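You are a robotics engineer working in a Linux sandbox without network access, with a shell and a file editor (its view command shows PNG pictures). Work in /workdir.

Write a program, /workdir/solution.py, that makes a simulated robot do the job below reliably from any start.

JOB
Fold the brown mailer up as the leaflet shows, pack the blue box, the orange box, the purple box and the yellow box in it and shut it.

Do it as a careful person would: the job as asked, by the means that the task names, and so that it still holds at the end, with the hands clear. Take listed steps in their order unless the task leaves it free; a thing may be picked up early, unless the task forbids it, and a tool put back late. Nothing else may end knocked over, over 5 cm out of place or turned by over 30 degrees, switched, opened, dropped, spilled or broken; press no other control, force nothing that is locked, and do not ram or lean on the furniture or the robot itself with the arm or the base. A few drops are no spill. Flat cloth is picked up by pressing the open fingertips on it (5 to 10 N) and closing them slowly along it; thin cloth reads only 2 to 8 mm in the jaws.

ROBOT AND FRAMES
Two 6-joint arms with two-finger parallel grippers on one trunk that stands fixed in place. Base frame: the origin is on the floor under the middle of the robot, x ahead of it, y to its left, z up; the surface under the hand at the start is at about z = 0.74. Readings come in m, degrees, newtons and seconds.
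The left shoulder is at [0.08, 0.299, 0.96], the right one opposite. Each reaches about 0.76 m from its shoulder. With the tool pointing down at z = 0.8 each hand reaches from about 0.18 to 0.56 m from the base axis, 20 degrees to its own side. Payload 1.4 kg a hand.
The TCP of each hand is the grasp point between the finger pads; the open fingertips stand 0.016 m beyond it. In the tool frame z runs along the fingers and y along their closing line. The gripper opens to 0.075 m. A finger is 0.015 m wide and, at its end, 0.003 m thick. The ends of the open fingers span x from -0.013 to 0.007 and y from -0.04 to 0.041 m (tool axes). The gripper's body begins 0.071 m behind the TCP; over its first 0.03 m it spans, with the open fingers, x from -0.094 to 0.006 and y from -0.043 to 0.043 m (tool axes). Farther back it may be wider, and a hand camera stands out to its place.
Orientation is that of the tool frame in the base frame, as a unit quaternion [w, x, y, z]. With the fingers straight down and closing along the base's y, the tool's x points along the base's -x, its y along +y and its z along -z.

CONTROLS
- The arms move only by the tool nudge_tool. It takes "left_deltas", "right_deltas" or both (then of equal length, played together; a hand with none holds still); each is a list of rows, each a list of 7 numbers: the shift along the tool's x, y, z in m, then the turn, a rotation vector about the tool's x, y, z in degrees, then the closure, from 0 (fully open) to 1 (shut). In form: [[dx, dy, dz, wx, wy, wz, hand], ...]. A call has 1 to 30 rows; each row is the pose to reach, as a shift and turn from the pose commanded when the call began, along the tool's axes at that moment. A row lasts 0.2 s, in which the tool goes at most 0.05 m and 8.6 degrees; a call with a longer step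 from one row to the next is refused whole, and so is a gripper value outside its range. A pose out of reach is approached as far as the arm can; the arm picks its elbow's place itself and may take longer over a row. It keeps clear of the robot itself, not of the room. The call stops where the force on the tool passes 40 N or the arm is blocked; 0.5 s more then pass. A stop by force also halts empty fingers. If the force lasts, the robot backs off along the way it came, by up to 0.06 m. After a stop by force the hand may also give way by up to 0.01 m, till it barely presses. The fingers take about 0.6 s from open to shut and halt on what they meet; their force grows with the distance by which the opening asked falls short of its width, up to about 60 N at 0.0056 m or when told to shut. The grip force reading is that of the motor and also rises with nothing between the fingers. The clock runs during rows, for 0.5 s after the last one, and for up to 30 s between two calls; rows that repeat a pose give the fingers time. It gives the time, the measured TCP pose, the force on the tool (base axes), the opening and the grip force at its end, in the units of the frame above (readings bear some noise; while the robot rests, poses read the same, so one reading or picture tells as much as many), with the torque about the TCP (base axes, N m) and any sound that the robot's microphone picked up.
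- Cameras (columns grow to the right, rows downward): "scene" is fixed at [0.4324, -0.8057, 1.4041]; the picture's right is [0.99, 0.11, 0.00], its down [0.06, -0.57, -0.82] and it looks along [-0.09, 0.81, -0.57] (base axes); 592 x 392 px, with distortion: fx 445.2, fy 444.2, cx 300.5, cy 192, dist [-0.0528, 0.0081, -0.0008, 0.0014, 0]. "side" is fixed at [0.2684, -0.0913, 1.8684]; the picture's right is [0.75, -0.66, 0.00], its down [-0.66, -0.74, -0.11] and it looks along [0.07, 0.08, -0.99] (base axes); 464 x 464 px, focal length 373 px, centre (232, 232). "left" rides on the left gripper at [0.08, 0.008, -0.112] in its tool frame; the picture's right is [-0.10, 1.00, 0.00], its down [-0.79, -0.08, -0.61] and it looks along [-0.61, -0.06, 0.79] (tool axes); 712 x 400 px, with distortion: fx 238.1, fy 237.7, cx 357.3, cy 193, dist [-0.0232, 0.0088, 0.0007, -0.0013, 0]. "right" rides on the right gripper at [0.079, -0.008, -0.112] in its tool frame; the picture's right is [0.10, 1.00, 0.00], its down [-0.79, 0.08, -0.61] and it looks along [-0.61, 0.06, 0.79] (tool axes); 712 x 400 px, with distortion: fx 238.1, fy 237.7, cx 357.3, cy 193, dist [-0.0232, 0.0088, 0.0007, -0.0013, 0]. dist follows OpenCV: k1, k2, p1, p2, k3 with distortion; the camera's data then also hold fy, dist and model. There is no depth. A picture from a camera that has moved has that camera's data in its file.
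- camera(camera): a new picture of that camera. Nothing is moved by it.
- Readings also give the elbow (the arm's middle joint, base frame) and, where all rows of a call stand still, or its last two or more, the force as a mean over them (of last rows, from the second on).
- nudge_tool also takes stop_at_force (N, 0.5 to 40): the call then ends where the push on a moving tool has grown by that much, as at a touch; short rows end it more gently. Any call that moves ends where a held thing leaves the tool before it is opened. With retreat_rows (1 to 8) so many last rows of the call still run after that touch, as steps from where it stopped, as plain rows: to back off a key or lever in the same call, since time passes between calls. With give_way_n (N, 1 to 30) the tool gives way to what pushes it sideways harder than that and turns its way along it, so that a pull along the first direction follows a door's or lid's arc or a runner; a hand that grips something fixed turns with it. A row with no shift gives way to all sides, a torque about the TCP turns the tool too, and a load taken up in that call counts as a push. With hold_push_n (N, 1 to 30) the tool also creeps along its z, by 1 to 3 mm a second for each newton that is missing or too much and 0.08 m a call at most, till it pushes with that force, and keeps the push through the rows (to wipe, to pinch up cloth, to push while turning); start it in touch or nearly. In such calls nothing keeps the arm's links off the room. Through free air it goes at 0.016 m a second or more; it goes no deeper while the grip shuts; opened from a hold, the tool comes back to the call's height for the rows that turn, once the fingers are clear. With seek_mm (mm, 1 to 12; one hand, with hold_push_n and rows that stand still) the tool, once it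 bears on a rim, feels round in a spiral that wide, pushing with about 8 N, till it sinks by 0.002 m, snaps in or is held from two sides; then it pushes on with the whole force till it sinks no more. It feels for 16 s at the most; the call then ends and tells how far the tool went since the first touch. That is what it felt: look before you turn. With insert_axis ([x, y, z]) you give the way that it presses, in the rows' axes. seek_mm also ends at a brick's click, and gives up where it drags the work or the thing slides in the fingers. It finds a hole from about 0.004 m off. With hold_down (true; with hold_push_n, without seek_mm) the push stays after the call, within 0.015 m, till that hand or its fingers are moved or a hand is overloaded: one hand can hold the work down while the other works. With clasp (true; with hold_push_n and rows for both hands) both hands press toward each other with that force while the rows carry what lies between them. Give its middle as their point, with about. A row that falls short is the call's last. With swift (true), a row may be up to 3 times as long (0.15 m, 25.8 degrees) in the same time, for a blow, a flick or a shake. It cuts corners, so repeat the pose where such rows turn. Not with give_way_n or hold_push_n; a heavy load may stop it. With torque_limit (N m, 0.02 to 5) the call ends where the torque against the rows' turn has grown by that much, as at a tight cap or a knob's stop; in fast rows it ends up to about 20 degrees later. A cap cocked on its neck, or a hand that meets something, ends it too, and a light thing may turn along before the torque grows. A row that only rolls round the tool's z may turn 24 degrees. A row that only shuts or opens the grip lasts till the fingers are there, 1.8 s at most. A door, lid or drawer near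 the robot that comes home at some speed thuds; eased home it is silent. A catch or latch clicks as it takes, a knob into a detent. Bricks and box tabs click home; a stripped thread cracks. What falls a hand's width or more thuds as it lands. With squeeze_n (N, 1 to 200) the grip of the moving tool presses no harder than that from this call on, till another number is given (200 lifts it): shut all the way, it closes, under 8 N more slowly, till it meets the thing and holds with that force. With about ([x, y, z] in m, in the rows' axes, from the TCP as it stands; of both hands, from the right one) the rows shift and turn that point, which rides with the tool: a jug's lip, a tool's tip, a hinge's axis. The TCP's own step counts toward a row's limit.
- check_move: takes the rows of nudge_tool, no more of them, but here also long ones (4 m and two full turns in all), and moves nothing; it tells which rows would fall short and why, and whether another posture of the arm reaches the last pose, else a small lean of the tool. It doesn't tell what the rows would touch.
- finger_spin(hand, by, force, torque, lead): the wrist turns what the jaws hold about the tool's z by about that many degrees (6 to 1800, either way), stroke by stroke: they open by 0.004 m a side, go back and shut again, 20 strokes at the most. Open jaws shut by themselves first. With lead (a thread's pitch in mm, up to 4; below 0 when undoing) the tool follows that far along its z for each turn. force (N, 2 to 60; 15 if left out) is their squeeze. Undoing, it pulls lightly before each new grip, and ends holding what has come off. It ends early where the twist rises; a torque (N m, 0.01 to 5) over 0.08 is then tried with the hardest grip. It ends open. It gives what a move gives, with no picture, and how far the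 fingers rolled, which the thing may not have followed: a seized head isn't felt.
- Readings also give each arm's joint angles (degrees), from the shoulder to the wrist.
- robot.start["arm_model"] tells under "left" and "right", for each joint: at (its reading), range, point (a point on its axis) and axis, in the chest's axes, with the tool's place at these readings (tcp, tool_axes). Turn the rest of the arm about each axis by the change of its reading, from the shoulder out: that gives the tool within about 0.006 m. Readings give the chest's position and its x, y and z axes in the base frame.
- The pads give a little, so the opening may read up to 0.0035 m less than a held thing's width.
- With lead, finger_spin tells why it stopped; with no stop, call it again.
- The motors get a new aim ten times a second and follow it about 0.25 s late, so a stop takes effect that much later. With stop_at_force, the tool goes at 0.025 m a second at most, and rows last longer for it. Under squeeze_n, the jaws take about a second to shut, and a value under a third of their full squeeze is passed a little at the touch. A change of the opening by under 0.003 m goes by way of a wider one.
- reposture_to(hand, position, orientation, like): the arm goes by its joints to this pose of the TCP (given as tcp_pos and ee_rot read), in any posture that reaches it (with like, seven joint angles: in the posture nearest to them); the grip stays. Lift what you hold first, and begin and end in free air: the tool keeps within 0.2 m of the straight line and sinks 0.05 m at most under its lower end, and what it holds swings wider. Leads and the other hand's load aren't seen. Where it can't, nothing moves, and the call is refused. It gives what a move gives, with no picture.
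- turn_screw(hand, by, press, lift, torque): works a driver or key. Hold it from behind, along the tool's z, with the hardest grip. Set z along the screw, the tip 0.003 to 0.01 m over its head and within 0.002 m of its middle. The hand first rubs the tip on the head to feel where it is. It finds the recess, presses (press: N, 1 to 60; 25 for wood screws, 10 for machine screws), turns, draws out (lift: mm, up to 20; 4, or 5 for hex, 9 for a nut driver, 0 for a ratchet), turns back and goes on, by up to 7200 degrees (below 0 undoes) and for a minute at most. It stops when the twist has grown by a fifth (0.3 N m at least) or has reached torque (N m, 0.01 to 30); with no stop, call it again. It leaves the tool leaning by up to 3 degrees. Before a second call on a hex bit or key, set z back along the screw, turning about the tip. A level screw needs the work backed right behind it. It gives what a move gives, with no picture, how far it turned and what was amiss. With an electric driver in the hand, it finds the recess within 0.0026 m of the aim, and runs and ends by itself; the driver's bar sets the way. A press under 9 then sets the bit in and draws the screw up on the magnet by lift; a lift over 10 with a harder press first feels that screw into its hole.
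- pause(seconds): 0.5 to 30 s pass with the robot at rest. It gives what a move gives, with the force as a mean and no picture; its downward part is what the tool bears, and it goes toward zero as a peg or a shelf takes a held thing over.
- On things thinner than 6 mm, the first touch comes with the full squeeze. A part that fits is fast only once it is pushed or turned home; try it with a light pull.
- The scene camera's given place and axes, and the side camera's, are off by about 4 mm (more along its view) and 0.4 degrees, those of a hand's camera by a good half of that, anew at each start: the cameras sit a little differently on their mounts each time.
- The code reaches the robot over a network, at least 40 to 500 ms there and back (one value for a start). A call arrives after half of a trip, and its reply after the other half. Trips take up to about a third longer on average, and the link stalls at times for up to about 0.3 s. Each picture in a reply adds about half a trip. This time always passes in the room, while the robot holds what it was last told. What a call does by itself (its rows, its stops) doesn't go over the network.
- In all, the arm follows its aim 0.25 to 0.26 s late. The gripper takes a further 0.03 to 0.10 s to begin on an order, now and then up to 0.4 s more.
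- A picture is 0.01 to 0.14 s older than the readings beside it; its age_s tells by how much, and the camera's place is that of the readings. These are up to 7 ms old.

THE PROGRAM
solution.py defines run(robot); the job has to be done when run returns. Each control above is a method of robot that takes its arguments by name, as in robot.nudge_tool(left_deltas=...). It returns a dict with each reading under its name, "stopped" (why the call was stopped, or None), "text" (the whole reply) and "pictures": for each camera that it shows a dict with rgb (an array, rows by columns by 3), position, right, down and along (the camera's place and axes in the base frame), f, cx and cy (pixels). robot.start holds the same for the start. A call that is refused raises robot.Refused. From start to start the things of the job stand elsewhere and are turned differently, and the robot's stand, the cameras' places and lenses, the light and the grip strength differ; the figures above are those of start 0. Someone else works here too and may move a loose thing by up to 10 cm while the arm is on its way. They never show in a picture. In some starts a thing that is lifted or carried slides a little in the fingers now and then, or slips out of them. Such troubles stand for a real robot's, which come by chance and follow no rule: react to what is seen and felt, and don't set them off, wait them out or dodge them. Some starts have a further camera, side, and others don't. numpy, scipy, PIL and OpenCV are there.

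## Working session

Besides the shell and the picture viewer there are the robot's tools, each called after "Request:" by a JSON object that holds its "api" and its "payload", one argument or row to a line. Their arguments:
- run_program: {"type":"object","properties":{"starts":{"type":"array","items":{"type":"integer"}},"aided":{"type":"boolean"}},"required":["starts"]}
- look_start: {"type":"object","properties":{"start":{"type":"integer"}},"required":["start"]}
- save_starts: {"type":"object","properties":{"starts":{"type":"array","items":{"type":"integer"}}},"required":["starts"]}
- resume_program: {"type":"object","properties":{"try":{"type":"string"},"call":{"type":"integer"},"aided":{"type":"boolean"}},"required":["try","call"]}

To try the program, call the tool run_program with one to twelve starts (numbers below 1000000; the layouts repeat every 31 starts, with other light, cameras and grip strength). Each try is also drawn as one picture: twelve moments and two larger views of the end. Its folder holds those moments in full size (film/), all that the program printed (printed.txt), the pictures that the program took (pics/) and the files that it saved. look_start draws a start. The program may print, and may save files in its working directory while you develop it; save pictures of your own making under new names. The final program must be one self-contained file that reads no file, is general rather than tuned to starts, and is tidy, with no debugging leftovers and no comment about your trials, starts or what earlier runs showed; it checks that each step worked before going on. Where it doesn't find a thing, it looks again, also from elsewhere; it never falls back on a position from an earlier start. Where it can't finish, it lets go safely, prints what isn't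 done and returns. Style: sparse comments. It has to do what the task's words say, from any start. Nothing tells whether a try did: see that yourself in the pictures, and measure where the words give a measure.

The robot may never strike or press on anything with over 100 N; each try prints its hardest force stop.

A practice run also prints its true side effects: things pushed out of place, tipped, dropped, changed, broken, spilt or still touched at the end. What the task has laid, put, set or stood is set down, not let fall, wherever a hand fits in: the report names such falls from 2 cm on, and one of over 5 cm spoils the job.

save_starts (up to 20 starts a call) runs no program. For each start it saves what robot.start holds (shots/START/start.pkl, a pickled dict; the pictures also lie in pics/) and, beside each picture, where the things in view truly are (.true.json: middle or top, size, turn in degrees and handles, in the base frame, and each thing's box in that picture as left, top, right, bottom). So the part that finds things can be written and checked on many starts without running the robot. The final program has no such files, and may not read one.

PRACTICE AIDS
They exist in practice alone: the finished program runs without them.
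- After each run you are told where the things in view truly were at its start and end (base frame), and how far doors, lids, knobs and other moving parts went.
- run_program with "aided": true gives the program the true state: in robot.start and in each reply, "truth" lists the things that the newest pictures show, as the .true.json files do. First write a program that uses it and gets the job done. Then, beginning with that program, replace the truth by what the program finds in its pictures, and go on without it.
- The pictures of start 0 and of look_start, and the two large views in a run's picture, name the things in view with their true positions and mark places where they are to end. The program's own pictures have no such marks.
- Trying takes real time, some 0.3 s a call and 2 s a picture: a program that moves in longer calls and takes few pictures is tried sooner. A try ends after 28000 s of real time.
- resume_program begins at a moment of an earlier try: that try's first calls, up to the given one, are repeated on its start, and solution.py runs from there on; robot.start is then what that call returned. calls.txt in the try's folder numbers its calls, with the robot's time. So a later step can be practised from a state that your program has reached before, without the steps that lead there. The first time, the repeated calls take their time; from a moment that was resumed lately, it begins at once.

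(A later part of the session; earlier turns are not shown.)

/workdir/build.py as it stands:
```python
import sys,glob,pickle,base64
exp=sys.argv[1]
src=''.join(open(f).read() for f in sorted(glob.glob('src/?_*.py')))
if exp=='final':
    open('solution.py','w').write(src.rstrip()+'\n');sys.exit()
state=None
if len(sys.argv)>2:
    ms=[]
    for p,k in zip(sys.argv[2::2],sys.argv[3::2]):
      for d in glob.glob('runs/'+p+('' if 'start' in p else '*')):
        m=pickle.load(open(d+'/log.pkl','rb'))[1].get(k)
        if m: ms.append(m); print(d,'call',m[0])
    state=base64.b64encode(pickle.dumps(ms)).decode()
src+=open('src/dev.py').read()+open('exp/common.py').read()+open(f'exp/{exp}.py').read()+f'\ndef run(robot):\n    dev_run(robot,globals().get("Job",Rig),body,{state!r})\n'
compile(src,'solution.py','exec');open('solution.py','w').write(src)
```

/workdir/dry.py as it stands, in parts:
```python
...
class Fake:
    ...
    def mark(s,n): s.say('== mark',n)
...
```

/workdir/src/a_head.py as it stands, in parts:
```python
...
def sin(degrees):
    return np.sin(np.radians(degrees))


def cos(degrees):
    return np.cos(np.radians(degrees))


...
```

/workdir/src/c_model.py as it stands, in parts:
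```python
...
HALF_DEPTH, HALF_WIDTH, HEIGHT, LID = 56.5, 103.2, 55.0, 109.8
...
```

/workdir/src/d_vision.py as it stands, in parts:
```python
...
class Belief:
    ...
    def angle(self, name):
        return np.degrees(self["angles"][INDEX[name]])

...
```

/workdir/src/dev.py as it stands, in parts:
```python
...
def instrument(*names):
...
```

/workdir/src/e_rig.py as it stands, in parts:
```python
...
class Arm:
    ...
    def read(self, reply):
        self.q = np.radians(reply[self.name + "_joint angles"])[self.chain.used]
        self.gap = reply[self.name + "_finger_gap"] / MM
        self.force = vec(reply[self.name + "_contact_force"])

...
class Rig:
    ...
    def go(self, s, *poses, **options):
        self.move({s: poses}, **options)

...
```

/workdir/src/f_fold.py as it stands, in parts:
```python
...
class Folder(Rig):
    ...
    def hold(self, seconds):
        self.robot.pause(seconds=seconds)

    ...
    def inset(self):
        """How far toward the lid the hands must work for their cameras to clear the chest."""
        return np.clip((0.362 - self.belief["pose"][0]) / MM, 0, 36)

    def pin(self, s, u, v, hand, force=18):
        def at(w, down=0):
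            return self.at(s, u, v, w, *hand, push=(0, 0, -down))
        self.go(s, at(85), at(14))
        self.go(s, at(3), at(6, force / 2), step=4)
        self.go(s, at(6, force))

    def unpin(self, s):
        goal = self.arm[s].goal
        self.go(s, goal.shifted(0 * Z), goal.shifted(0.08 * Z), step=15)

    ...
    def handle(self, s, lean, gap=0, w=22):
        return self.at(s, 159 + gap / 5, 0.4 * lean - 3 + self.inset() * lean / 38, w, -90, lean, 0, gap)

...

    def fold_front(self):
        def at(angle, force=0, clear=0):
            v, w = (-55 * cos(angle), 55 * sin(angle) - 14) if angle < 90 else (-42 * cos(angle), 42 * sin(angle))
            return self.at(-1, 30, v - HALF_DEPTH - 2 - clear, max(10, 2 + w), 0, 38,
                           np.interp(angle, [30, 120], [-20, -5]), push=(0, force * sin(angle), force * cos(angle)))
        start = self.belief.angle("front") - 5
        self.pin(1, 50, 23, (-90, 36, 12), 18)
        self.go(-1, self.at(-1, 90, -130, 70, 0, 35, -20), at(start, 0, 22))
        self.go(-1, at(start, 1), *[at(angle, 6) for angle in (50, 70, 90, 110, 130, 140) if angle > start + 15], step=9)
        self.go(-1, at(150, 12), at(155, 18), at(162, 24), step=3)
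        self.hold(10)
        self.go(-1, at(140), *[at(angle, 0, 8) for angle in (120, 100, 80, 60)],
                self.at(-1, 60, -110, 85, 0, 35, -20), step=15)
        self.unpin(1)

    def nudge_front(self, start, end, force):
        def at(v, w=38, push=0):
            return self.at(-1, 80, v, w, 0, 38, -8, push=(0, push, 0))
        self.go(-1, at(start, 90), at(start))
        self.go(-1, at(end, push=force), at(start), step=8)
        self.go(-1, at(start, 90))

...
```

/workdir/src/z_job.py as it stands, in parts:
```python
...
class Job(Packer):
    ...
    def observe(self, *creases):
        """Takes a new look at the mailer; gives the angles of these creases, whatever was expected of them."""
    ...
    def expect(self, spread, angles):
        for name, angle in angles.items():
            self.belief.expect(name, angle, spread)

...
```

Request:
{"api": "run_program", "payload": {
  "starts": [4,7,20,23],
  "aided": true
}}

```text
start 4: the program ran to its end; ended at 636 s after 288 calls; force stops 1, the hardest at 40 N; side effects: none; picture: runs/085_start4/film.png
truly, at the start (base frame, m): brown mailer middle [0.295, -0.005, 0.741], turned -83.0 degrees; blue box middle [0.448, 0.279, 0.757], turned -79.0 degrees; brown mailer inside top [0.299, -0.004, 0.743], turned -83.0 degrees; orange box middle [0.321, 0.304, 0.754], turned 77.0 degrees; purple box middle [0.204, -0.248, 0.754], turned 33.0 degrees; yellow box middle [0.406, -0.206, 0.751], turned 57.0 degrees; brown mailer right front ear middle [0.229, -0.139, 0.741], turned to -0.0 degrees (shut 90.0, open 0.0); brown mailer right outer wall middle [0.312, -0.135, 0.741], turned to -0.0 degrees (shut 90.0, open 0.0); brown mailer right wall top middle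 [0.316, -0.165, 0.741], turned to 0.0 degrees (shut 90.0, open 0.0); brown mailer front wall middle [0.212, -0.016, 0.741], turned to 0.0 degrees (shut 90.0, open 0.0); brown mailer right inner wall middle [0.32, -0.196, 0.741], turned to 0.0 degrees (shut 90.0, open 0.0); brown mailer right back ear middle [0.393, -0.118, 0.741], turned to 0.0 degrees (shut 90.0, open 0.0); brown mailer back wall middle [0.378, 0.006, 0.741], turned to -0.0 degrees (shut 90.0, open 0.0); brown mailer left front ear middle [0.197, 0.108, 0.741], turned to -0.0 degrees (shut 90.0, open 0.0); brown mailer right lid wing middle [0.476, -0.094, 0.741], turned to 0.0 degrees (shut 90.0, open 0.0); brown mailer left outer wall middle [0.278, 0.125, 0.741], turned to -0.0 degrees (shut 90.0, open 0.0)
truly, at the end (base frame, m): brown mailer middle [0.408, 0.002, 0.741], turned -92.0 degrees; blue box middle [0.49, 0.448, 0.757], turned 1.0 degrees; brown mailer inside top [0.412, 0.002, 0.743], turned -92.0 degrees; orange box middle [0.37, 0.447, 0.754], turned -179.0 degrees; purple box middle [0.361, -0.446, 0.754], turned 29.0 degrees; yellow box middle [0.494, -0.446, 0.751], turned 0.0 degrees; brown mailer right front ear middle [0.333, -0.121, 0.762], turned to -1.0 degrees (shut 90.0, open 0.0); brown mailer front wall middle [0.336, 0.004, 0.763], turned to 53.5 degrees (shut 90.0, open 0.0); brown mailer left outer wall middle [0.412, 0.133, 0.742], turned to 0.6 degrees (shut 90.0, open 0.0); brown mailer left front ear middle [0.339, 0.129, 0.762], turned to -0.6 degrees (shut 90.0, open 0.0); brown mailer back wall middle [0.469, 0.0, 0.769], turned to 81.7 degrees (shut 90.0, open 0.0); brown mailer right inner wall middle [0.404, -0.168, 0.773], turned to 16.4 degrees (shut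 90.0, open 0.0); brown mailer left wall top middle [0.413, 0.162, 0.745], turned to 55.1 degrees (shut 90.0, open 0.0); brown mailer right outer wall middle [0.405, -0.129, 0.741], turned to 0.0 degrees (shut 90.0, open 0.0); brown mailer right wall top middle [0.404, -0.158, 0.744], turned to 56.3 degrees (shut 90.0, open 0.0); brown mailer left back ear middle [0.489, 0.118, 0.765], turned to -43.9 degrees (shut 90.0, open 0.0)
truly, parts that move: brown mailer right front ear turns from 90 (shut) to 0 (open) degrees: -0 at the start, -1.4 to 0.7 on the way, -1 at the end; brown mailer right outer wall turns from 90 (shut) to 0 (open) degrees: -0 at the start, -9 to 7.6 on the way, 0 at the end; brown mailer right wall top turns from 90 (shut) to 0 (open) degrees: 0 at the start, 0 to 103.1 on the way, 56.3 at the end; brown mailer front wall turns from 90 (shut) to 0 (open) degrees: 0 at the start, 0 to 129.7 on the way, 53.5 at the end; brown mailer right inner wall turns from 90 (shut) to 0 (open) degrees: 0 at the start, -0.3 to 24.2 on the way, 16.4 at the end; brown mailer right back ear turns from 90 (shut) to 0 (open) degrees: 0 at the start, -78.8 to 162.9 on the way, 95.5 at the end; brown mailer back wall turns from 90 (shut) to 0 (open) degrees: -0 at the start, -0 to 162.4 on the way, 81.7 at the end; brown mailer left front ear turns from 90 (shut) to 0 (open) degrees: -0 at the start, -1.4 to 0.6 on the way, -0.6 at the end

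start 7: the program ran to its end; ended at 856 s after 355 calls; force stops 0; side effects: sm box is still touched; sm box left side is still touched; sm box left inner is still touched; picture: runs/085_start7/film.png
truly, at the start (base frame, m): brown mailer middle [0.419, -0.109, 0.741], turned -35.0 degrees; blue box middle [0.484, 0.28, 0.757], turned -108.0 degrees; brown mailer inside top [0.421, -0.106, 0.743], turned -35.0 degrees; orange box middle [0.323, 0.123, 0.754], turned -156.0 degrees; purple box middle [0.393, -0.367, 0.754], turned -44.0 degrees; yellow box middle [0.335, -0.277, 0.751], turned 162.0 degrees; brown mailer left inner wall middle [0.261, 0.001, 0.741], turned to 0.0 degrees (shut 90.0, open 0.0); brown mailer left wall top middle [0.286, -0.017, 0.741], turned to 0.0 degrees (shut 90.0, open 0.0); brown mailer left back ear middle [0.363, 0.03, 0.741], turned to 0.0 degrees (shut 90.0, open 0.0); brown mailer left outer wall middle [0.311, -0.034, 0.741], turned to -0.0 degrees (shut 90.0, open 0.0); brown mailer left lid wing middle [0.422, 0.093, 0.741], turned to 0.0 degrees (shut 90.0, open 0.0); brown mailer left front ear middle [0.269, -0.106, 0.741], turned to -0.0 degrees (shut 90.0, open 0.0); brown mailer front wall middle [0.371, -0.178, 0.741], turned to 0.0 degrees (shut 90.0, open 0.0); brown mailer back wall middle [0.467, -0.04, 0.741], turned to -0.0 degrees (shut 90.0, open 0.0); brown mailer lid middle [0.513, 0.028, 0.741], turned to -0.0 degrees (shut 90.0, open 0.0); brown mailer right front ear middle [0.474, -0.248, 0.741], turned to -0.0 degrees (shut 90.0, open 0.0)
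truly, at the end (base frame, m): brown mailer middle [0.405, -0.004, 0.741], turned -91.0 degrees; blue box middle [0.373, 0.447, 0.757], turned 0.0 degrees; brown mailer inside top [0.409, -0.004, 0.743], turned -91.0 degrees; orange box middle [0.493, 0.444, 0.754], turned 0.0 degrees; purple box middle [0.36, -0.453, 0.754], turned -1.0 degrees; yellow box middle [0.482, -0.457, 0.751], turned 179.0 degrees; brown mailer left inner wall middle [0.406, 0.079, 0.781], turned to 104.4 degrees (shut 90.0, open 0.0); brown mailer left wall top middle [0.406, 0.098, 0.799], turned to 37.6 degrees (shut 90.0, open 0.0); brown mailer left outer wall middle [0.406, 0.1, 0.769], turned to 88.9 degrees (shut 90.0, open 0.0); brown mailer left back ear middle [0.438, 0.096, 0.767], turned to 89.5 degrees (shut 90.0, open 0.0); brown mailer left front ear middle [0.367, 0.097, 0.773], turned to 89.1 degrees (shut 90.0, open 0.0); brown mailer front wall middle [0.342, -0.003, 0.768], turned to 75.2 degrees (shut 90.0, open 0.0); brown mailer right front ear middle [0.364, -0.107, 0.773], turned to 81.1 degrees (shut 90.0, open 0.0); brown mailer right back ear middle [0.435, -0.107, 0.767], turned to 84.4 degrees (shut 90.0, open 0.0); brown mailer back wall middle [0.461, -0.005, 0.769], turned to 90.7 degrees (shut 90.0, open 0.0); brown mailer left lid wing middle [0.461, 0.107, 0.853], turned to 0.1 degrees (shut 90.0, open 0.0)
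truly, parts that move: brown mailer left inner wall turns from 90 (shut) to 0 (open) degrees: 0 at the start, -8.3 to 113.1 on the way, 104.4 at the end; brown mailer left wall top turns from 90 (shut) to 0 (open) degrees: 0 at the start, 0 to 98 on the way, 37.6 at the end; brown mailer left back ear turns from 90 (shut) to 0 (open) degrees: 0 at the start, -78.3 to 147.8 on the way, 89.5 at the end; brown mailer left outer wall turns from 90 (shut) to 0 (open) degrees: -0 at the start, -10.5 to 90.5 on the way, 88.9 at the end; brown mailer left lid wing turns from 90 (shut) to 0 (open) degrees: 0 at the start, -0.1 to 0.1 on the way, 0.1 at the end; brown mailer left front ear turns from 90 (shut) to 0 (open) degrees: -0 at the start, -1.3 to 138.2 on the way, 89.1 at the end; brown mailer front wall turns from 90 (shut) to 0 (open) degrees: 0 at the start, 0 to 133.7 on the way, 75.2 at the end; brown mailer back wall turns from 90 (shut) to 0 (open) degrees: -0 at the start, -0 to 162.2 on the way, 90.7 at the end

start 20: the program ran to its end; ended at 528 s after 234 calls; force stops 1, the hardest at 40 N; side effects: sm box is still touched; sm box front is still touched; picture: runs/085_start20/film.png
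truly, at the start (base frame, m): brown mailer middle [0.435, -0.082, 0.741], turned -96.0 degrees; blue box middle [0.356, 0.226, 0.757], turned -74.0 degrees; brown mailer inside top [0.439, -0.082, 0.743], turned -96.0 degrees; orange box middle [0.506, 0.41, 0.754], turned -15.0 degrees; purple box middle [0.708, -0.268, 0.754], turned 119.0 degrees; yellow box middle [0.629, -0.376, 0.751], turned 93.0 degrees; brown mailer left front ear middle [0.366, 0.051, 0.741], turned to -0.0 degrees (shut 90.0, open 0.0); brown mailer front wall middle [0.352, -0.073, 0.741], turned to 0.0 degrees (shut 90.0, open 0.0); brown mailer left outer wall middle [0.449, 0.048, 0.741], turned to -0.0 degrees (shut 90.0, open 0.0); brown mailer left wall top middle [0.453, 0.079, 0.741], turned to 0.0 degrees (shut 90.0, open 0.0); brown mailer left inner wall middle [0.456, 0.109, 0.741], turned to 0.0 degrees (shut 90.0, open 0.0); brown mailer right inner wall middle [0.414, -0.273, 0.741], turned to 0.0 degrees (shut 90.0, open 0.0); brown mailer left back ear middle [0.531, 0.033, 0.741], turned to 0.0 degrees (shut 90.0, open 0.0); brown mailer right wall top middle [0.417, -0.243, 0.741], turned to 0.0 degrees (shut 90.0, open 0.0); brown mailer right front ear middle [0.339, -0.197, 0.741], turned to -0.0 degrees (shut 90.0, open 0.0); brown mailer back wall middle [0.519, -0.091, 0.741], turned to -0.0 degrees (shut 90.0, open 0.0)
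truly, at the end (base frame, m): brown mailer middle [0.433, 0.0, 0.741], turned -95.0 degrees; blue box middle [0.493, 0.441, 0.757], turned 0.0 degrees; brown mailer inside top [0.437, -0.001, 0.743], turned -95.0 degrees; orange box middle [0.377, 0.446, 0.754], turned 1.0 degrees; purple box middle [0.497, -0.47, 0.754], turned 30.0 degrees; yellow box middle [0.366, -0.459, 0.751], turned -1.0 degrees; brown mailer front wall middle [0.385, 0.004, 0.768], turned to 106.5 degrees (shut 90.0, open 0.0); brown mailer back wall middle [0.492, -0.006, 0.769], turned to 84.2 degrees (shut 90.0, open 0.0); brown mailer left front ear middle [0.396, 0.128, 0.767], turned to -0.2 degrees (shut 90.0, open 0.0); brown mailer right outer wall middle [0.421, -0.131, 0.742], turned to 0.0 degrees (shut 90.0, open 0.0); brown mailer right back ear middle [0.499, -0.125, 0.766], turned to -44.1 degrees (shut 90.0, open 0.0); brown mailer right front ear middle [0.373, -0.12, 0.767], turned to -0.2 degrees (shut 90.0, open 0.0); brown mailer left outer wall middle [0.445, 0.13, 0.742], turned to 0.0 degrees (shut 90.0, open 0.0); brown mailer right wall top middle [0.419, -0.16, 0.745], turned to 57.5 degrees (shut 90.0, open 0.0); brown mailer lid middle [0.501, -0.007, 0.851], turned to -0.8 degrees (shut 90.0, open 0.0); brown mailer right inner wall middle [0.418, -0.173, 0.772], turned to 6.6 degrees (shut 90.0, open 0.0)
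truly, parts that move: brown mailer left front ear turns from 90 (shut) to 0 (open) degrees: -0 at the start, -0.6 to 0.4 on the way, -0.2 at the end; brown mailer front wall turns from 90 (shut) to 0 (open) degrees: 0 at the start, 0 to 134.6 on the way, 106.5 at the end; brown mailer left outer wall turns from 90 (shut) to 0 (open) degrees: -0 at the start, -7.8 to 6.1 on the way, 0 at the end; brown mailer left wall top turns from 90 (shut) to 0 (open) degrees: 0 at the start, 0 to 103.3 on the way, 57.6 at the end; brown mailer left inner wall turns from 90 (shut) to 0 (open) degrees: 0 at the start, 0 to 15.3 on the way, 7.5 at the end; brown mailer right inner wall turns from 90 (shut) to 0 (open) degrees: 0 at the start, -0.2 to 14.2 on the way, 6.6 at the end; brown mailer left back ear turns from 90 (shut) to 0 (open) degrees: 0 at the start, -78.6 to 0.3 on the way, -44.2 at the end; brown mailer right wall top turns from 90 (shut) to 0 (open) degrees: 0 at the start, 0 to 103.5 on the way, 57.5 at the end

start 23: the program ran to its end; ended at 354 s after 185 calls; force stops 0; side effects: none; picture: runs/085_start23/film.png
truly, at the start (base frame, m): brown mailer middle [0.471, 0.045, 0.741], turned -92.0 degrees; blue box middle [0.462, 0.346, 0.757], turned -92.0 degrees; brown mailer inside top [0.475, 0.044, 0.743], turned -92.0 degrees; orange box middle [0.62, 0.262, 0.754], turned 72.0 degrees; purple box middle [0.554, -0.219, 0.754], turned -12.0 degrees; yellow box middle [0.661, -0.149, 0.751], turned -161.0 degrees; brown mailer left inner wall middle [0.477, 0.237, 0.741], turned to 0.0 degrees (shut 90.0, open 0.0); brown mailer right inner wall middle [0.465, -0.148, 0.741], turned to 0.0 degrees (shut 90.0, open 0.0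); brown mailer left front ear middle [0.392, 0.172, 0.741], turned to -0.0 degrees (shut 90.0, open 0.0); brown mailer left wall top middle [0.476, 0.206, 0.741], turned to 0.0 degrees (shut 90.0, open 0.0); brown mailer right wall top middle [0.466, -0.117, 0.741], turned to 0.0 degrees (shut 90.0, open 0.0); brown mailer right front ear middle [0.384, -0.078, 0.741], turned to -0.0 degrees (shut 90.0, open 0.0); brown mailer left outer wall middle [0.475, 0.175, 0.741], turned to -0.0 degrees (shut 90.0, open 0.0)
truly, at the end (base frame, m): brown mailer middle [0.396, 0.01, 0.742], turned -90.0 degrees; blue box middle [0.374, 0.442, 0.757], turned 0.0 degrees; brown mailer inside top [0.4, 0.01, 0.743], turned -90.0 degrees; orange box middle [0.497, 0.445, 0.754], turned 119.0 degrees; purple box middle [0.361, -0.455, 0.754], turned -1.0 degrees; yellow box middle [0.485, -0.454, 0.751], turned -151.0 degrees; brown mailer left inner wall middle [0.398, 0.183, 0.773], turned to 7.8 degrees (shut 90.0, open 0.0); brown mailer right inner wall middle [0.395, -0.163, 0.773], turned to 10.5 degrees (shut 90.0, open 0.0); brown mailer left wall top middle [0.397, 0.17, 0.745], turned to 56.0 degrees (shut 90.0, open 0.0); brown mailer right wall top middle [0.395, -0.151, 0.745], turned to 56.3 degrees (shut 90.0, open 0.0); brown mailer left front ear middle [0.315, 0.135, 0.746], turned to 0.3 degrees (shut 90.0, open 0.0); brown mailer left outer wall middle [0.397, 0.141, 0.742], turned to 0.9 degrees (shut 90.0, open 0.0); brown mailer right outer wall middle [0.395, -0.121, 0.742], turned to 0.7 degrees (shut 90.0, open 0.0); brown mailer right front ear middle [0.313, -0.114, 0.746], turned to 0.4 degrees (shut 90.0, open 0.0); brown mailer right back ear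 middle [0.477, -0.116, 0.749], turned to 0.6 degrees (shut 90.0, open 0.0); brown mailer left back ear middle [0.479, 0.134, 0.748], turned to 0.1 degrees (shut 90.0, open 0.0)
truly, parts that move: brown mailer left inner wall turns from 90 (shut) to 0 (open) degrees: 0 at the start, -0.1 to 17.3 on the way, 7.8 at the end; brown mailer right inner wall turns from 90 (shut) to 0 (open) degrees: 0 at the start, 0 to 20.4 on the way, 10.5 at the end; brown mailer left front ear turns from 90 (shut) to 0 (open) degrees: -0 at the start, -0 to 0.4 on the way, 0.3 at the end; brown mailer left wall top turns from 90 (shut) to 0 (open) degrees: 0 at the start, -0.2 to 101.1 on the way, 56 at the end; brown mailer right wall top turns from 90 (shut) to 0 (open) degrees: 0 at the start, 0 to 101.4 on the way, 56.3 at the end; brown mailer right front ear turns from 90 (shut) to 0 (open) degrees: -0 at the start, -0 to 0.4 on the way, 0.4 at the end; brown mailer left outer wall turns from 90 (shut) to 0 (open) degrees: -0 at the start, -14.7 to 6.8 on the way, 0.9 at the end; brown mailer left back ear turns from 90 (shut) to 0 (open) degrees: 0 at the start, -0.1 to 0.6 on the way, 0.1 at the end
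```

```bash
cd /workdir; ./all 70 130
```

```text
### runs/085_start20
26 survey M(3 5 0) 
39 park orange  
52 park yellow  
65 park purple  
78 park blue  
94 drag M(-55 -34 3) 
110 drag M(-15 1 2) 
137 raise_inner 1 M(2 6 -1) rt49
  143 obs#37 0.71 M(4 6 -1) 
165 raise_inner -1 M(4 6 -1) li2 lt49
  171 obs#41 0.71 M(3 6 -1) 
179 break_walls M(3 22 -1) B13 F35 li8 lt58 ri7 rt58
  185 obs#45 0.72 M(3 7 0) 
192 lift_lid M(4 8 -1) B31
  198 obs#49 0.76 M(3 8 0) 
208 fold_back M(3 7 0) B99 lbe-44 rbe-44 rt50
210 ease_lid M(3 7 0) B82
  217 obs#53 0.76 M(4 8 -1) 
222 carry 0 M(3 6 0) rt58
  228 obs#57 0.72 M(4 7 0) rt-9
234 fold_front M(1 15 -5) B84 F109
EXC Failed('stopped in row 12 (left hand): the force on the tool passed its limit at 40 N (the readings are from after the stop); 
### runs/085_start23
26 survey M(5 2 -1) 
39 park blue  
52 park orange  
65 park purple  
78 park yellow  
94 drag M(34 -69 1) 
110 drag M(12 -13 -1) 
137 raise_inner 1 M(3 0 -1) ri4 rt47
  143 obs#37 0.70 M(4 1 -1) 
165 raise_inner -1 M(6 1 -1) lt50
  171 obs#41 0.71 M(5 1 -1) 
179 break_walls M(4 10 -1) B14 F9 li8 lt56 ri10 rt56
  185 obs#45 0.62 M(4 1 0) 
EXC Failed('rock') [('body', 1705), ('raise_walls', 1477)]
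### runs/085_start4
26 survey M(0 6 0) 
39 park orange  
52 park blue  
65 park purple  
78 park yellow  
94 drag M(-12 34 -6) 
121 raise_inner 1 M(-2 5 0) rt50
  127 obs#33 0.91 M(-1 5 0) 
149 raise_inner -1 M(2 6 1) li2 lt47
  155 obs#37 0.90 M(0 6 1) 
163 break_walls M(-1 17 1) B13 F27 li8 lt55 ri8 rt57
  169 obs#41 0.85 M(-1 7 0) 
176 lift_lid M(0 8 -2) B32
  182 obs#45 0.86 M(-1 6 0) 
187 carry 0 M(-3 5 0) 
  193 obs#49 0.82 M(-2 5 0) 
203 fold_back M(-2 3 1) B99 lbe-44 rbe-44 ri6 rt47
205 ease_lid M(-2 3 1) B82
  212 obs#53 0.81 M(-1 6 1) 
217 carry 0 M(-9 12 1) ri17 rt57
  223 obs#57 0.73 M(-1 7 0) rt-9 ri-11
232 fold_front M(-5 18 -6) B84 F70
  238 obs#61 0.62 M(-1 6 0) rt-9 ri-11
247 fold_front M(-1 6 0) F54
  253 obs#65 0.74 M(-1 6 0) rt-9 ri-11
262 fold_front M(-1 6 0) 
  268 obs#69 0.74 M(-1 6 0) rt-8 ri-11
273 carry 0 M(-3 9 0) 
  279 obs#73 0.74 M(-2 6 0) rt-9 ri-12
287 fold_ear 1 back ear M(-1 3 -2) B82 rbe96
288 fold_ear 1 front ear M(-1 3 -2) 
EXC Failed('stopped in row 25 (right hand): the force on the tool passed its limit at 40 N (the readings are from after the stop);
### runs/085_start7
26 survey M(4 -2 -1) 
39 park purple  
52 park blue  
65 park yellow  
78 park orange  
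94 drag M(-52 49 -35) 
110 drag M(-20 -1 -20) 
137 raise_inner 1 M(1 2 -1) ri3 rt47
  143 obs#37 0.95 M(3 2 -1) 
165 raise_inner -1 M(4 2 -1) li3 lt49
  171 obs#41 0.95 M(3 2 -1) 
179 break_walls M(2 8 -1) B14 F31 li8 lt54 ri10 rt56
  185 obs#45 0.88 M(2 2 -1) 
192 lift_lid M(3 3 -2) B31
  198 obs#49 0.87 M(3 3 -1) lt+5
208 fold_back M(3 2 0) B99 lbe-44 rbe-44 ri7 rt46
210 ease_lid M(3 2 0) B81
  217 obs#53 0.78 M(4 3 -1) 
222 carry 0 M(3 5 0) ri10 rt56
  228 obs#57 0.77 M(2 3 0) rt-8
237 fold_front M(-1 13 -6) B84 F72
  243 obs#61 0.69 M(3 4 -1) rt-7
252 fold_front M(2 4 -1) F56
  258 obs#65 0.71 M(3 3 -1) rt-7
267 fold_front M(4 4 -1) 
  273 obs#69 0.72 M(4 4 -1) rt-7
278 carry 0 M(4 3 -1) 
  284 obs#73 0.75 M(2 2 -1) rt-7
292 fold_ear 1 back ear M(2 2 -1) B82 rbe84
296 fold_ear 1 front ear M(2 2 -1) F67 rfe81
  303 obs#77 0.74 M(3 3 -1) rfe+7 rt-7
311 fold_ear -1 back ear M(3 3 -1) B84 lbe86
315 fold_ear -1 front ear M(3 3 -1) lfe80
  322 obs#81 0.69 M(4 4 -1) lfe+5 rfe+7 rt-7
331 square_walls M(4 4 -1) B92 F72
  338 obs#85 0.70 M(4 4 -1) lfe+5 rfe+6 rt-7
347 raise_outer -1 M(4 4 -1) li2 lo44 lt40
355 roll_side -1 M(4 4 -1) F75 lbe90 lfe89 li105 lo89 lt37
EXC Failed('a pose was out of reach') [('body', 1705), ('roll_sides', 1523), ('g', 1649), ('roll_side', 1074), ('go', 821), ('move
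07:23:44
```

```bash
cd /workdir; ./fl 085_start23 172 179 200; python3 - <<'E'
s=open('src/f_fold.py').read()
a=s.index('    def fold_front(self):'); b=s.index('    def nudge_front')
s=s[:a]+'''    def fold_front(self):
        """One finger sweeps the wall over; the other hooks its edge, so that the first can't slide off."""
        def at(angle, inward=0, down=0, gap=45, clear=0, up=0):
            tilt = np.interp(angle, [20, 110], [33, 0])
            v, w = -55 * cos(angle) + 12 * sin(tilt), 55 * sin(angle) - 12 * cos(tilt)
            if angle > 80:
                radius = np.interp(angle, [110, 140], [37, 44])
                v, w = -radius * cos(angle), radius * sin(angle)
            return self.at(-1, 62, v - HALF_DEPTH - 2 - clear, max(1, w) + 5 + up, 0, 30, -tilt, gap, -1,
                           push=(0, inward, -down))
        start = self.belief.angle("front")
        self.pin(1, 66, 8, (0, 25), 20)
        self.go(-1, at(start, clear=20, up=70), at(start, clear=20, up=8), at(start, clear=18))
        self.go(-1, at(start, 2), *[at(angle, 3, -3 * cos(angle)) for angle in np.linspace(start, 130, 7)[1:]], step=8)
        self.go(-1, at(134, 5, 3), at(134, 4, 3, 11), wait=4)
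        self.go(-1, at(150, 5, 12, 11), at(158, 6, 18, 12), at(163, 6, 23, 13), step=3)
        self.hold(10)
        self.go(-1, at(140, gap=20), at(115, clear=4), at(95, clear=10), at(95, clear=15, up=50), step=12)
        self.unpin(1)

'''+s[b:]
s=s.replace('''return self.at(s, 159 + gap / 5, 0.4 * lean - 3 + self.inset() * lean / 38, w, -90, lean, 0, gap)''','''return self.at(s, 159 + gap / 4, 0.4 * lean - 3 + self.inset() * lean / 38, w, -90, lean, gap / 3.5, gap)''')
open('src/f_fold.py','w').write(s)
E
python3 dry.py d1 .39 0 -90 | sed '/mark raise_w/q'
cat > exp/j4.py <<'E'
def body(r):
    instrument('observe')
    r.fold_front()
    r.expect(5, {"front": 96, "back": 84, ("front ear", 1): -43, ("front ear", -1): -43})
    r.observe("front", ("front ear", 1), ("front ear", -1)); r.stage=5; D.mark('raise_walls')
E
python3 build.py j4 085_start7 228 085_start20 228 085_start4 223
```

```text
172 L(-173 -3 81.5)e(0 0 2)F(-1 -5 0)g70 R(173 -4 82.1)e(0 -1 2)F(1 -5 0)g70 
173 L(-163 -5 42.6)e(-4 0 21)F(-2 3 10)g2 R(154 -7 41.9)e(-5 -2 20)F(1 0 8)g2 M(1 6 2 y-1) li11 lt80 ri17 rt73
174 L(-158 24 69.7)e(0 5 13)F(-1 -3 9)g2 R(161 21 65.1)e(1 2 8)F(1 -2 6)g2 M(8 42 47 y-1) tilt37 li17 lo-15 lt87 ri20 ro-15 rt84
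175 L(-156 28 62.7)e(3 33 41)F(-2 -5 20)g2 R(160 24 65.3)e(1 29 43)F(2 -3 19)g2 M(7 12 35 y-1) tilt30 li13 lo-7 lt84 ri17 ro-7 rt80
176 L(-177 -4 25.6)e(-4 1 4)F(0 -1 0)g70 R(175 -7 23.5)e(2 -2 2)F(-1 0 0)g70 M(7 13 7 y-2) tilt5 li8 lo0 lt56 ri10 ro0 rt56
177 L(-159 9 22.3)e(0 -2 0)F(-2 -2 2)g2 R(161 12 22.8)e(2 1 1)F(3 -2 1)g2 M(6 14 2 y-2) tilt1 B5 F9 li13 lo3 lt75 ri15 ro2 rt73
178 L(-160 7 21.0)e(-1 -4 -1)F(1 1 0)g2 R(160 11 21.8)e(1 0 0)F(0 3 -1)g2 B14 lo0 lt78 ro0 rt75
179 L(-173 5 83.9)e(0 -2 -1)F(0 -2 -2)g70 R(172 7 81.5)e(-1 0 -4)F(-1 0 -3)g70 li8 lt56 ri10 rt56
18 pin:24 LEAD0.83
41 pin:24 LEAD0.83
== mark make_handles
60 lift_lid:128 Lh:lw 3
61 lift_lid:129 Lh:lw 8
72 fold_back:139 LEAD0.84
82 carry:110 Lh:lw 4 Rh:rw 4
83 carry:111 Lh:lw 4 Rh:rw 4
87 pin:22 Ra:T 3
88 pin:23 Ra:T 2
89 pin:24 Ra:T 2
95 unpin:28 Ra:T 2
== mark raise_walls
runs/085_start7 call 228
runs/085_start20 call 228
runs/085_start4 call 223
```

```bash
cd /workdir; sed -i 's/self.pin(1, 66, 8, (0, 25), 20)/self.pin(1, 66, 8, (0, 25, -5), 20)/' src/f_fold.py; python3 dry.py d1 .39 0 -90 | sed '/mark raise_w/q' | tail -3; python3 build.py j4 085_start7 228 085_start20 228 085_start4 223 >/dev/null
```

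```text
89 pin:24 Ra:T 2
95 unpin:28 Ra:T 2
== mark raise_walls
```

Request:
{"api": "resume_program", "payload": {
  "try": "085_start20",
  "call": 228,
  "aided": true
}}

```text
start 20: the program ran to its end; ended at 564 s after 17 calls; force stops 0; side effects: none; picture: runs/086_start20/film.png
truly, at the start (base frame, m): brown mailer middle [0.435, -0.082, 0.741], turned -96.0 degrees; blue box middle [0.356, 0.226, 0.757], turned -74.0 degrees; brown mailer inside top [0.439, -0.082, 0.743], turned -96.0 degrees; orange box middle [0.506, 0.41, 0.754], turned -15.0 degrees; purple box middle [0.708, -0.268, 0.754], turned 119.0 degrees; yellow box middle [0.629, -0.376, 0.751], turned 93.0 degrees; brown mailer left front ear middle [0.366, 0.051, 0.741], turned to -0.0 degrees (shut 90.0, open 0.0); brown mailer front wall middle [0.352, -0.073, 0.741], turned to 0.0 degrees (shut 90.0, open 0.0); brown mailer left outer wall middle [0.449, 0.048, 0.741], turned to -0.0 degrees (shut 90.0, open 0.0); brown mailer left wall top middle [0.453, 0.079, 0.741], turned to 0.0 degrees (shut 90.0, open 0.0); brown mailer left inner wall middle [0.456, 0.109, 0.741], turned to 0.0 degrees (shut 90.0, open 0.0); brown mailer right inner wall middle [0.414, -0.273, 0.741], turned to 0.0 degrees (shut 90.0, open 0.0); brown mailer left back ear middle [0.531, 0.033, 0.741], turned to 0.0 degrees (shut 90.0, open 0.0); brown mailer right wall top middle [0.417, -0.243, 0.741], turned to 0.0 degrees (shut 90.0, open 0.0); brown mailer right front ear middle [0.339, -0.197, 0.741], turned to -0.0 degrees (shut 90.0, open 0.0); brown mailer back wall middle [0.519, -0.091, 0.741], turned to -0.0 degrees (shut 90.0, open 0.0)
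truly, at the end (base frame, m): brown mailer middle [0.428, -0.002, 0.741], turned -93.0 degrees; blue box middle [0.493, 0.441, 0.757], turned 0.0 degrees; brown mailer inside top [0.432, -0.002, 0.743], turned -93.0 degrees; orange box middle [0.377, 0.446, 0.754], turned 1.0 degrees; purple box middle [0.497, -0.47, 0.754], turned 30.0 degrees; yellow box middle [0.366, -0.459, 0.751], turned -1.0 degrees; brown mailer right inner wall middle [0.421, -0.176, 0.772], turned to 6.6 degrees (shut 90.0, open 0.0); brown mailer left inner wall middle [0.436, 0.171, 0.772], turned to 7.4 degrees (shut 90.0, open 0.0); brown mailer left front ear middle [0.363, 0.119, 0.769], turned to -44.3 degrees (shut 90.0, open 0.0); brown mailer right front ear middle [0.352, -0.116, 0.769], turned to -44.3 degrees (shut 90.0, open 0.0); brown mailer right wall top middle [0.421, -0.162, 0.745], turned to 57.6 degrees (shut 90.0, open 0.0); brown mailer left wall top middle [0.436, 0.158, 0.745], turned to 57.1 degrees (shut 90.0, open 0.0); brown mailer right lid wing middle [0.495, -0.117, 0.852], turned to 0.2 degrees (shut 90.0, open 0.0); brown mailer left lid wing middle [0.505, 0.107, 0.852], turned to 1.2 degrees (shut 90.0, open 0.0); brown mailer right outer wall middle [0.423, -0.133, 0.742], turned to 0.1 degrees (shut 90.0, open 0.0); brown mailer left outer wall middle [0.434, 0.129, 0.742], turned to 0.1 degrees (shut 90.0, open 0.0)
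truly, parts that move: brown mailer left front ear turns from 90 (shut) to 0 (open) degrees: -0 at the start, -77.7 to 0.4 on the way, -44.3 at the end; brown mailer front wall turns from 90 (shut) to 0 (open) degrees: 0 at the start, 0 to 160.7 on the way, 96 at the end; brown mailer left outer wall turns from 90 (shut) to 0 (open) degrees: -0 at the start, -7.8 to 6.1 on the way, 0.1 at the end; brown mailer left wall top turns from 90 (shut) to 0 (open) degrees: 0 at the start, 0 to 103.3 on the way, 57.1 at the end; brown mailer left inner wall turns from 90 (shut) to 0 (open) degrees: 0 at the start, 0 to 15.3 on the way, 7.4 at the end; brown mailer right inner wall turns from 90 (shut) to 0 (open) degrees: 0 at the start, -0.2 to 14.2 on the way, 6.6 at the end; brown mailer left back ear turns from 90 (shut) to 0 (open) degrees: 0 at the start, -78.6 to 0.3 on the way, -44.2 at the end; brown mailer right wall top turns from 90 (shut) to 0 (open) degrees: 0 at the start, 0 to 103.5 on the way, 57.6 at the end
```

```bash
cd /workdir; ./lg 0 | cut -c1-130
```

```text
229 R(66 8 14.8)e(0 0 1)F(0 1 1)g0 M(6 10 1 y0) B82 BL81 F34 li8 lt58 rbe-44 ri7 rt58
230 R(65 8 6.1)e(-1 0 0)F(0 2 8)g0 
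231 R(66 7 6.5)e(0 -1 0)F(-1 2 18)g0 
232 L(-63 -118 24.1)e(-1 -2 -2)F(1 0 3)g45 
233 L(-62 -51 39.8)e(0 -19 3)F(-1 -8 5)g46 F98
234 L(-61 -33 38.9)e(1 -4 3)F(0 -3 3)g14 M(5 13 1 y-2) F122 stopped in row 7 (left hand): the held thing left the tool; the comman
235 L(-62 -25 34.0)e(0 4 -2)F(0 -3 5)g12 R(66 8 6.3)e(0 0 0)F(-2 1 19)g0 F130
236 L(-60 -13 21.4)e(2 3 4)F(1 -7 26)g15 F154 lfe-50 rfe-50
238 L(-61 -69 85.2)e(1 1 -7)F(0 0 -2)g45 F96 lfe-44 rfe-44
239 R(68 5 80.5)e(2 -3 -6)F(0 -1 -2)g0 
  245 obs#3 0.78 M(4 6 -1) lbe-44 rt-8
== mark raise_walls 245 real 56
== mark end 245 real 56
```

```bash
cd /workdir; python3 build.py j3 086 raise_walls
```

```text
runs/086_start20 call 245
```

Request:
{"api": "resume_program", "payload": {
  "try": "086_start20",
  "call": 245,
  "aided": true
}}

```text
start 20: the program ran to its end; ended at 649 s after 30 calls; force stops 0; side effects: none; picture: runs/087_start20/film.png
truly, at the start (base frame, m): brown mailer middle [0.435, -0.082, 0.741], turned -96.0 degrees; blue box middle [0.356, 0.226, 0.757], turned -74.0 degrees; brown mailer inside top [0.439, -0.082, 0.743], turned -96.0 degrees; orange box middle [0.506, 0.41, 0.754], turned -15.0 degrees; purple box middle [0.708, -0.268, 0.754], turned 119.0 degrees; yellow box middle [0.629, -0.376, 0.751], turned 93.0 degrees; brown mailer left front ear middle [0.366, 0.051, 0.741], turned to -0.0 degrees (shut 90.0, open 0.0); brown mailer front wall middle [0.352, -0.073, 0.741], turned to 0.0 degrees (shut 90.0, open 0.0); brown mailer left outer wall middle [0.449, 0.048, 0.741], turned to -0.0 degrees (shut 90.0, open 0.0); brown mailer left wall top middle [0.453, 0.079, 0.741], turned to 0.0 degrees (shut 90.0, open 0.0); brown mailer left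 inner wall middle [0.456, 0.109, 0.741], turned to 0.0 degrees (shut 90.0, open 0.0); brown mailer right inner wall middle [0.414, -0.273, 0.741], turned to 0.0 degrees (shut 90.0, open 0.0); brown mailer left back ear middle [0.531, 0.033, 0.741], turned to 0.0 degrees (shut 90.0, open 0.0); brown mailer right wall top middle [0.417, -0.243, 0.741], turned to 0.0 degrees (shut 90.0, open 0.0); brown mailer right front ear middle [0.339, -0.197, 0.741], turned to -0.0 degrees (shut 90.0, open 0.0); brown mailer back wall middle [0.519, -0.091, 0.741], turned to -0.0 degrees (shut 90.0, open 0.0)
truly, at the end (base frame, m): brown mailer middle [0.407, -0.004, 0.741], turned -90.0 degrees; blue box middle [0.493, 0.441, 0.757], turned 0.0 degrees; brown mailer inside top [0.411, -0.004, 0.743], turned -90.0 degrees; orange box middle [0.377, 0.446, 0.754], turned 1.0 degrees; purple box middle [0.497, -0.47, 0.754], turned 30.0 degrees; yellow box middle [0.366, -0.459, 0.751], turned -1.0 degrees; brown mailer left inner wall middle [0.408, 0.17, 0.772], turned to 7.6 degrees (shut 90.0, open 0.0); brown mailer right inner wall middle [0.406, -0.177, 0.772], turned to 6.7 degrees (shut 90.0, open 0.0); brown mailer left lid wing middle [0.473, 0.108, 0.852], turned to 1.1 degrees (shut 90.0, open 0.0); brown mailer left wall top middle [0.408, 0.156, 0.745], turned to 57.5 degrees (shut 90.0, open 0.0); brown mailer right lid wing middle [0.472, -0.116, 0.852], turned to 0.2 degrees (shut 90.0, open 0.0); brown mailer right wall top middle [0.406, -0.164, 0.745], turned to 57.8 degrees (shut 90.0, open 0.0); brown mailer right front ear middle [0.371, -0.103, 0.771], turned to 90.2 degrees (shut 90.0, open 0.0); brown mailer left front ear middle [0.331, 0.114, 0.765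], turned to -44.2 degrees (shut 90.0, open 0.0); brown mailer left outer wall middle [0.408, 0.127, 0.742], turned to 0.0 degrees (shut 90.0, open 0.0); brown mailer right outer wall middle [0.406, -0.135, 0.742], turned to 0.0 degrees (shut 90.0, open 0.0)
truly, parts that move: brown mailer left front ear turns from 90 (shut) to 0 (open) degrees: -0 at the start, -77.7 to 0.3 on the way, -44.2 at the end; brown mailer front wall turns from 90 (shut) to 0 (open) degrees: 0 at the start, 0 to 160.7 on the way, 83 at the end; brown mailer left outer wall turns from 90 (shut) to 0 (open) degrees: -0 at the start, -0.1 to 0.8 on the way, 0 at the end; brown mailer left wall top turns from 90 (shut) to 0 (open) degrees: 0 at the start, 0 to 78.6 on the way, 57.5 at the end; brown mailer left inner wall turns from 90 (shut) to 0 (open) degrees: 0 at the start, 0 to 11.7 on the way, 7.6 at the end; brown mailer right inner wall turns from 90 (shut) to 0 (open) degrees: 0 at the start, 0 to 12.4 on the way, 6.7 at the end; brown mailer left back ear turns from 90 (shut) to 0 (open) degrees: 0 at the start, -44 to 0 on the way, -44 at the end; brown mailer right wall top turns from 90 (shut) to 0 (open) degrees: 0 at the start, 0 to 96.8 on the way, 57.8 at the end
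```

```bash
cd /workdir; ./all 70 140
```

```text
### runs/087_start20
250 carry 0 M(4 5 0) B83 F96 lbe-44 lfe-44 li8 lt58 rbe-44 rfe-44 ri7 rt58
  256 obs#3 0.77 M(4 6 0) rt-8
264 fold_ear 1 back ear M(4 6 0) B86 F89 rbe-35
268 fold_ear 1 front ear M(4 6 0) F83 rfe90
  275 obs#7 0.74 M(4 6 0) rt-8
EXC Failed('ears') [('body', 1710), ('fold_ears', 1516)]
07:39:51
```

```bash
cd /workdir; ./fl 0 246 250 130;  ./fl 0 257 268 130; ./fl 084 238 246 130; ./fl 085_start7 288 292 130; ./fl 085_start4 283 288 130
```

```text
246 L(-176 13 80.0)e(0 4 0)F(0 -1 2)g70 R(179 6 78.2)e(3 -3 -2)F(0 1 0)g70 M(6 8 1 y-1) BL81 F96 lfe-44 li7 lt57 rfe-44 ri7 rt58
247 L(-160 17 25.1)e(-1 8 3)F(-2 -2 2)g2 R(161 9 22.5)e(2 0 1)F(2 -2 1)g2 B83 lbe-44 li12 lt78 rbe-44 ri10 rt80
248 L(-158 -10 25.3)e(-1 -1 0)F(-1 -2 6)g2 R(163 -9 22.2)e(0 -3 0)F(1 -3 4)g2 M(8 -13 2 y2) 
249 L(-160 -7 20.8)e(-3 1 -4)F(-1 -1 1)g30 R(163 -9 22.2)e(0 -3 0)F(1 -2 1)g30 li8 lt66 ri8 rt68
250 L(-178 13 78.8)e(-2 4 -1)F(0 -1 -2)g70 R(181 6 78.5)e(5 -3 -2)F(-1 0 -1)g70 M(6 7 1 y0) lt58 rt58
257 L(-51 -15 10.6)e(-1 5 -3)F(0 0 2)g0 
258 L(-50 -15 4.6)e(0 5 -1)F(0 1 6)g0 
259 L(-49 -16 4.4)e(1 4 -2)F(1 0 15)g0 
260 L(-49 -16 5.6)e(1 4 0)F(1 1 16)g0 F89
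261 R(128 94 41.8)e(15 -1 20)F(7 2 9)g0 
262 R(75 37 36.6)e(-1 7 10)F(2 -1 4)g0 B86 BL85 rbe-35 ri12 rt96
264 R(154 29 80.0)e(1 -3 -5)F(-1 0 -3)g0 ri7 rt58
265 R(119 -106 16.4)e(4 -5 -2)F(2 -2 2)g0 
266 R(78 -39 22.9)e(2 -9 -4)F(1 3 -1)g0 F86 rfe154
268 R(154 -35 80.9)e(2 -3 -2)F(0 -1 -2)g0 F83 rfe90
238 L(-48 -23 8.1)e(2 -3 2)F(1 0 17)g0 
239 R(113 98 23.7)e(1 2 2)F(0 0 2)g0 
240 R(76 39 35.3)e(0 9 8)F(4 -3 3)g0 B83 BL83 rbe144 ri18 rt88
242 R(153 33 82.4)e(0 0 -2)F(0 1 -2)g0 rbe84 ri12 rt56
243 R(117 -101 17.7)e(2 0 0)F(3 0 2)g0 
244 R(74 -34 25.9)e(-1 -4 -1)F(0 4 0)g0 F66 rfe142
246 R(150 -32 83.9)e(-2 1 1)F(0 -1 -3)g0 rfe83
288 L(-48 -22 7.3)e(2 -2 1)F(1 2 14)g0 
289 R(113 97 22.8)e(1 1 1)F(0 -3 1)g0 rbe-42
290 R(76 40 37.5)e(0 10 11)F(3 -3 4)g0 B82 BL81 rbe144 ri16 rt90
292 R(153 31 83.0)e(1 -1 -2)F(-1 -1 -1)g0 rbe84 ri10 rt56
283 L(-48 -21 8.2)e(2 -1 2)F(2 3 14)g0 
284 R(113 96 26.5)e(1 1 5)F(0 2 1)g0 
285 R(75 40 35.4)e(-1 10 8)F(3 -3 4)g0 M(1 5 1 y-2) B82 BL81 rbe163 ri24 rt84
287 R(153 31 82.2)e(1 -1 -3)F(-1 -2 -2)g0 rbe96 ri16 rt56
288 R(127 -111 37.9)e(12 -10 20)F(0 -1 -2)g0  stops so far: 1, the hardest at 40 N stopped in row 25 (right hand): the force on th
```

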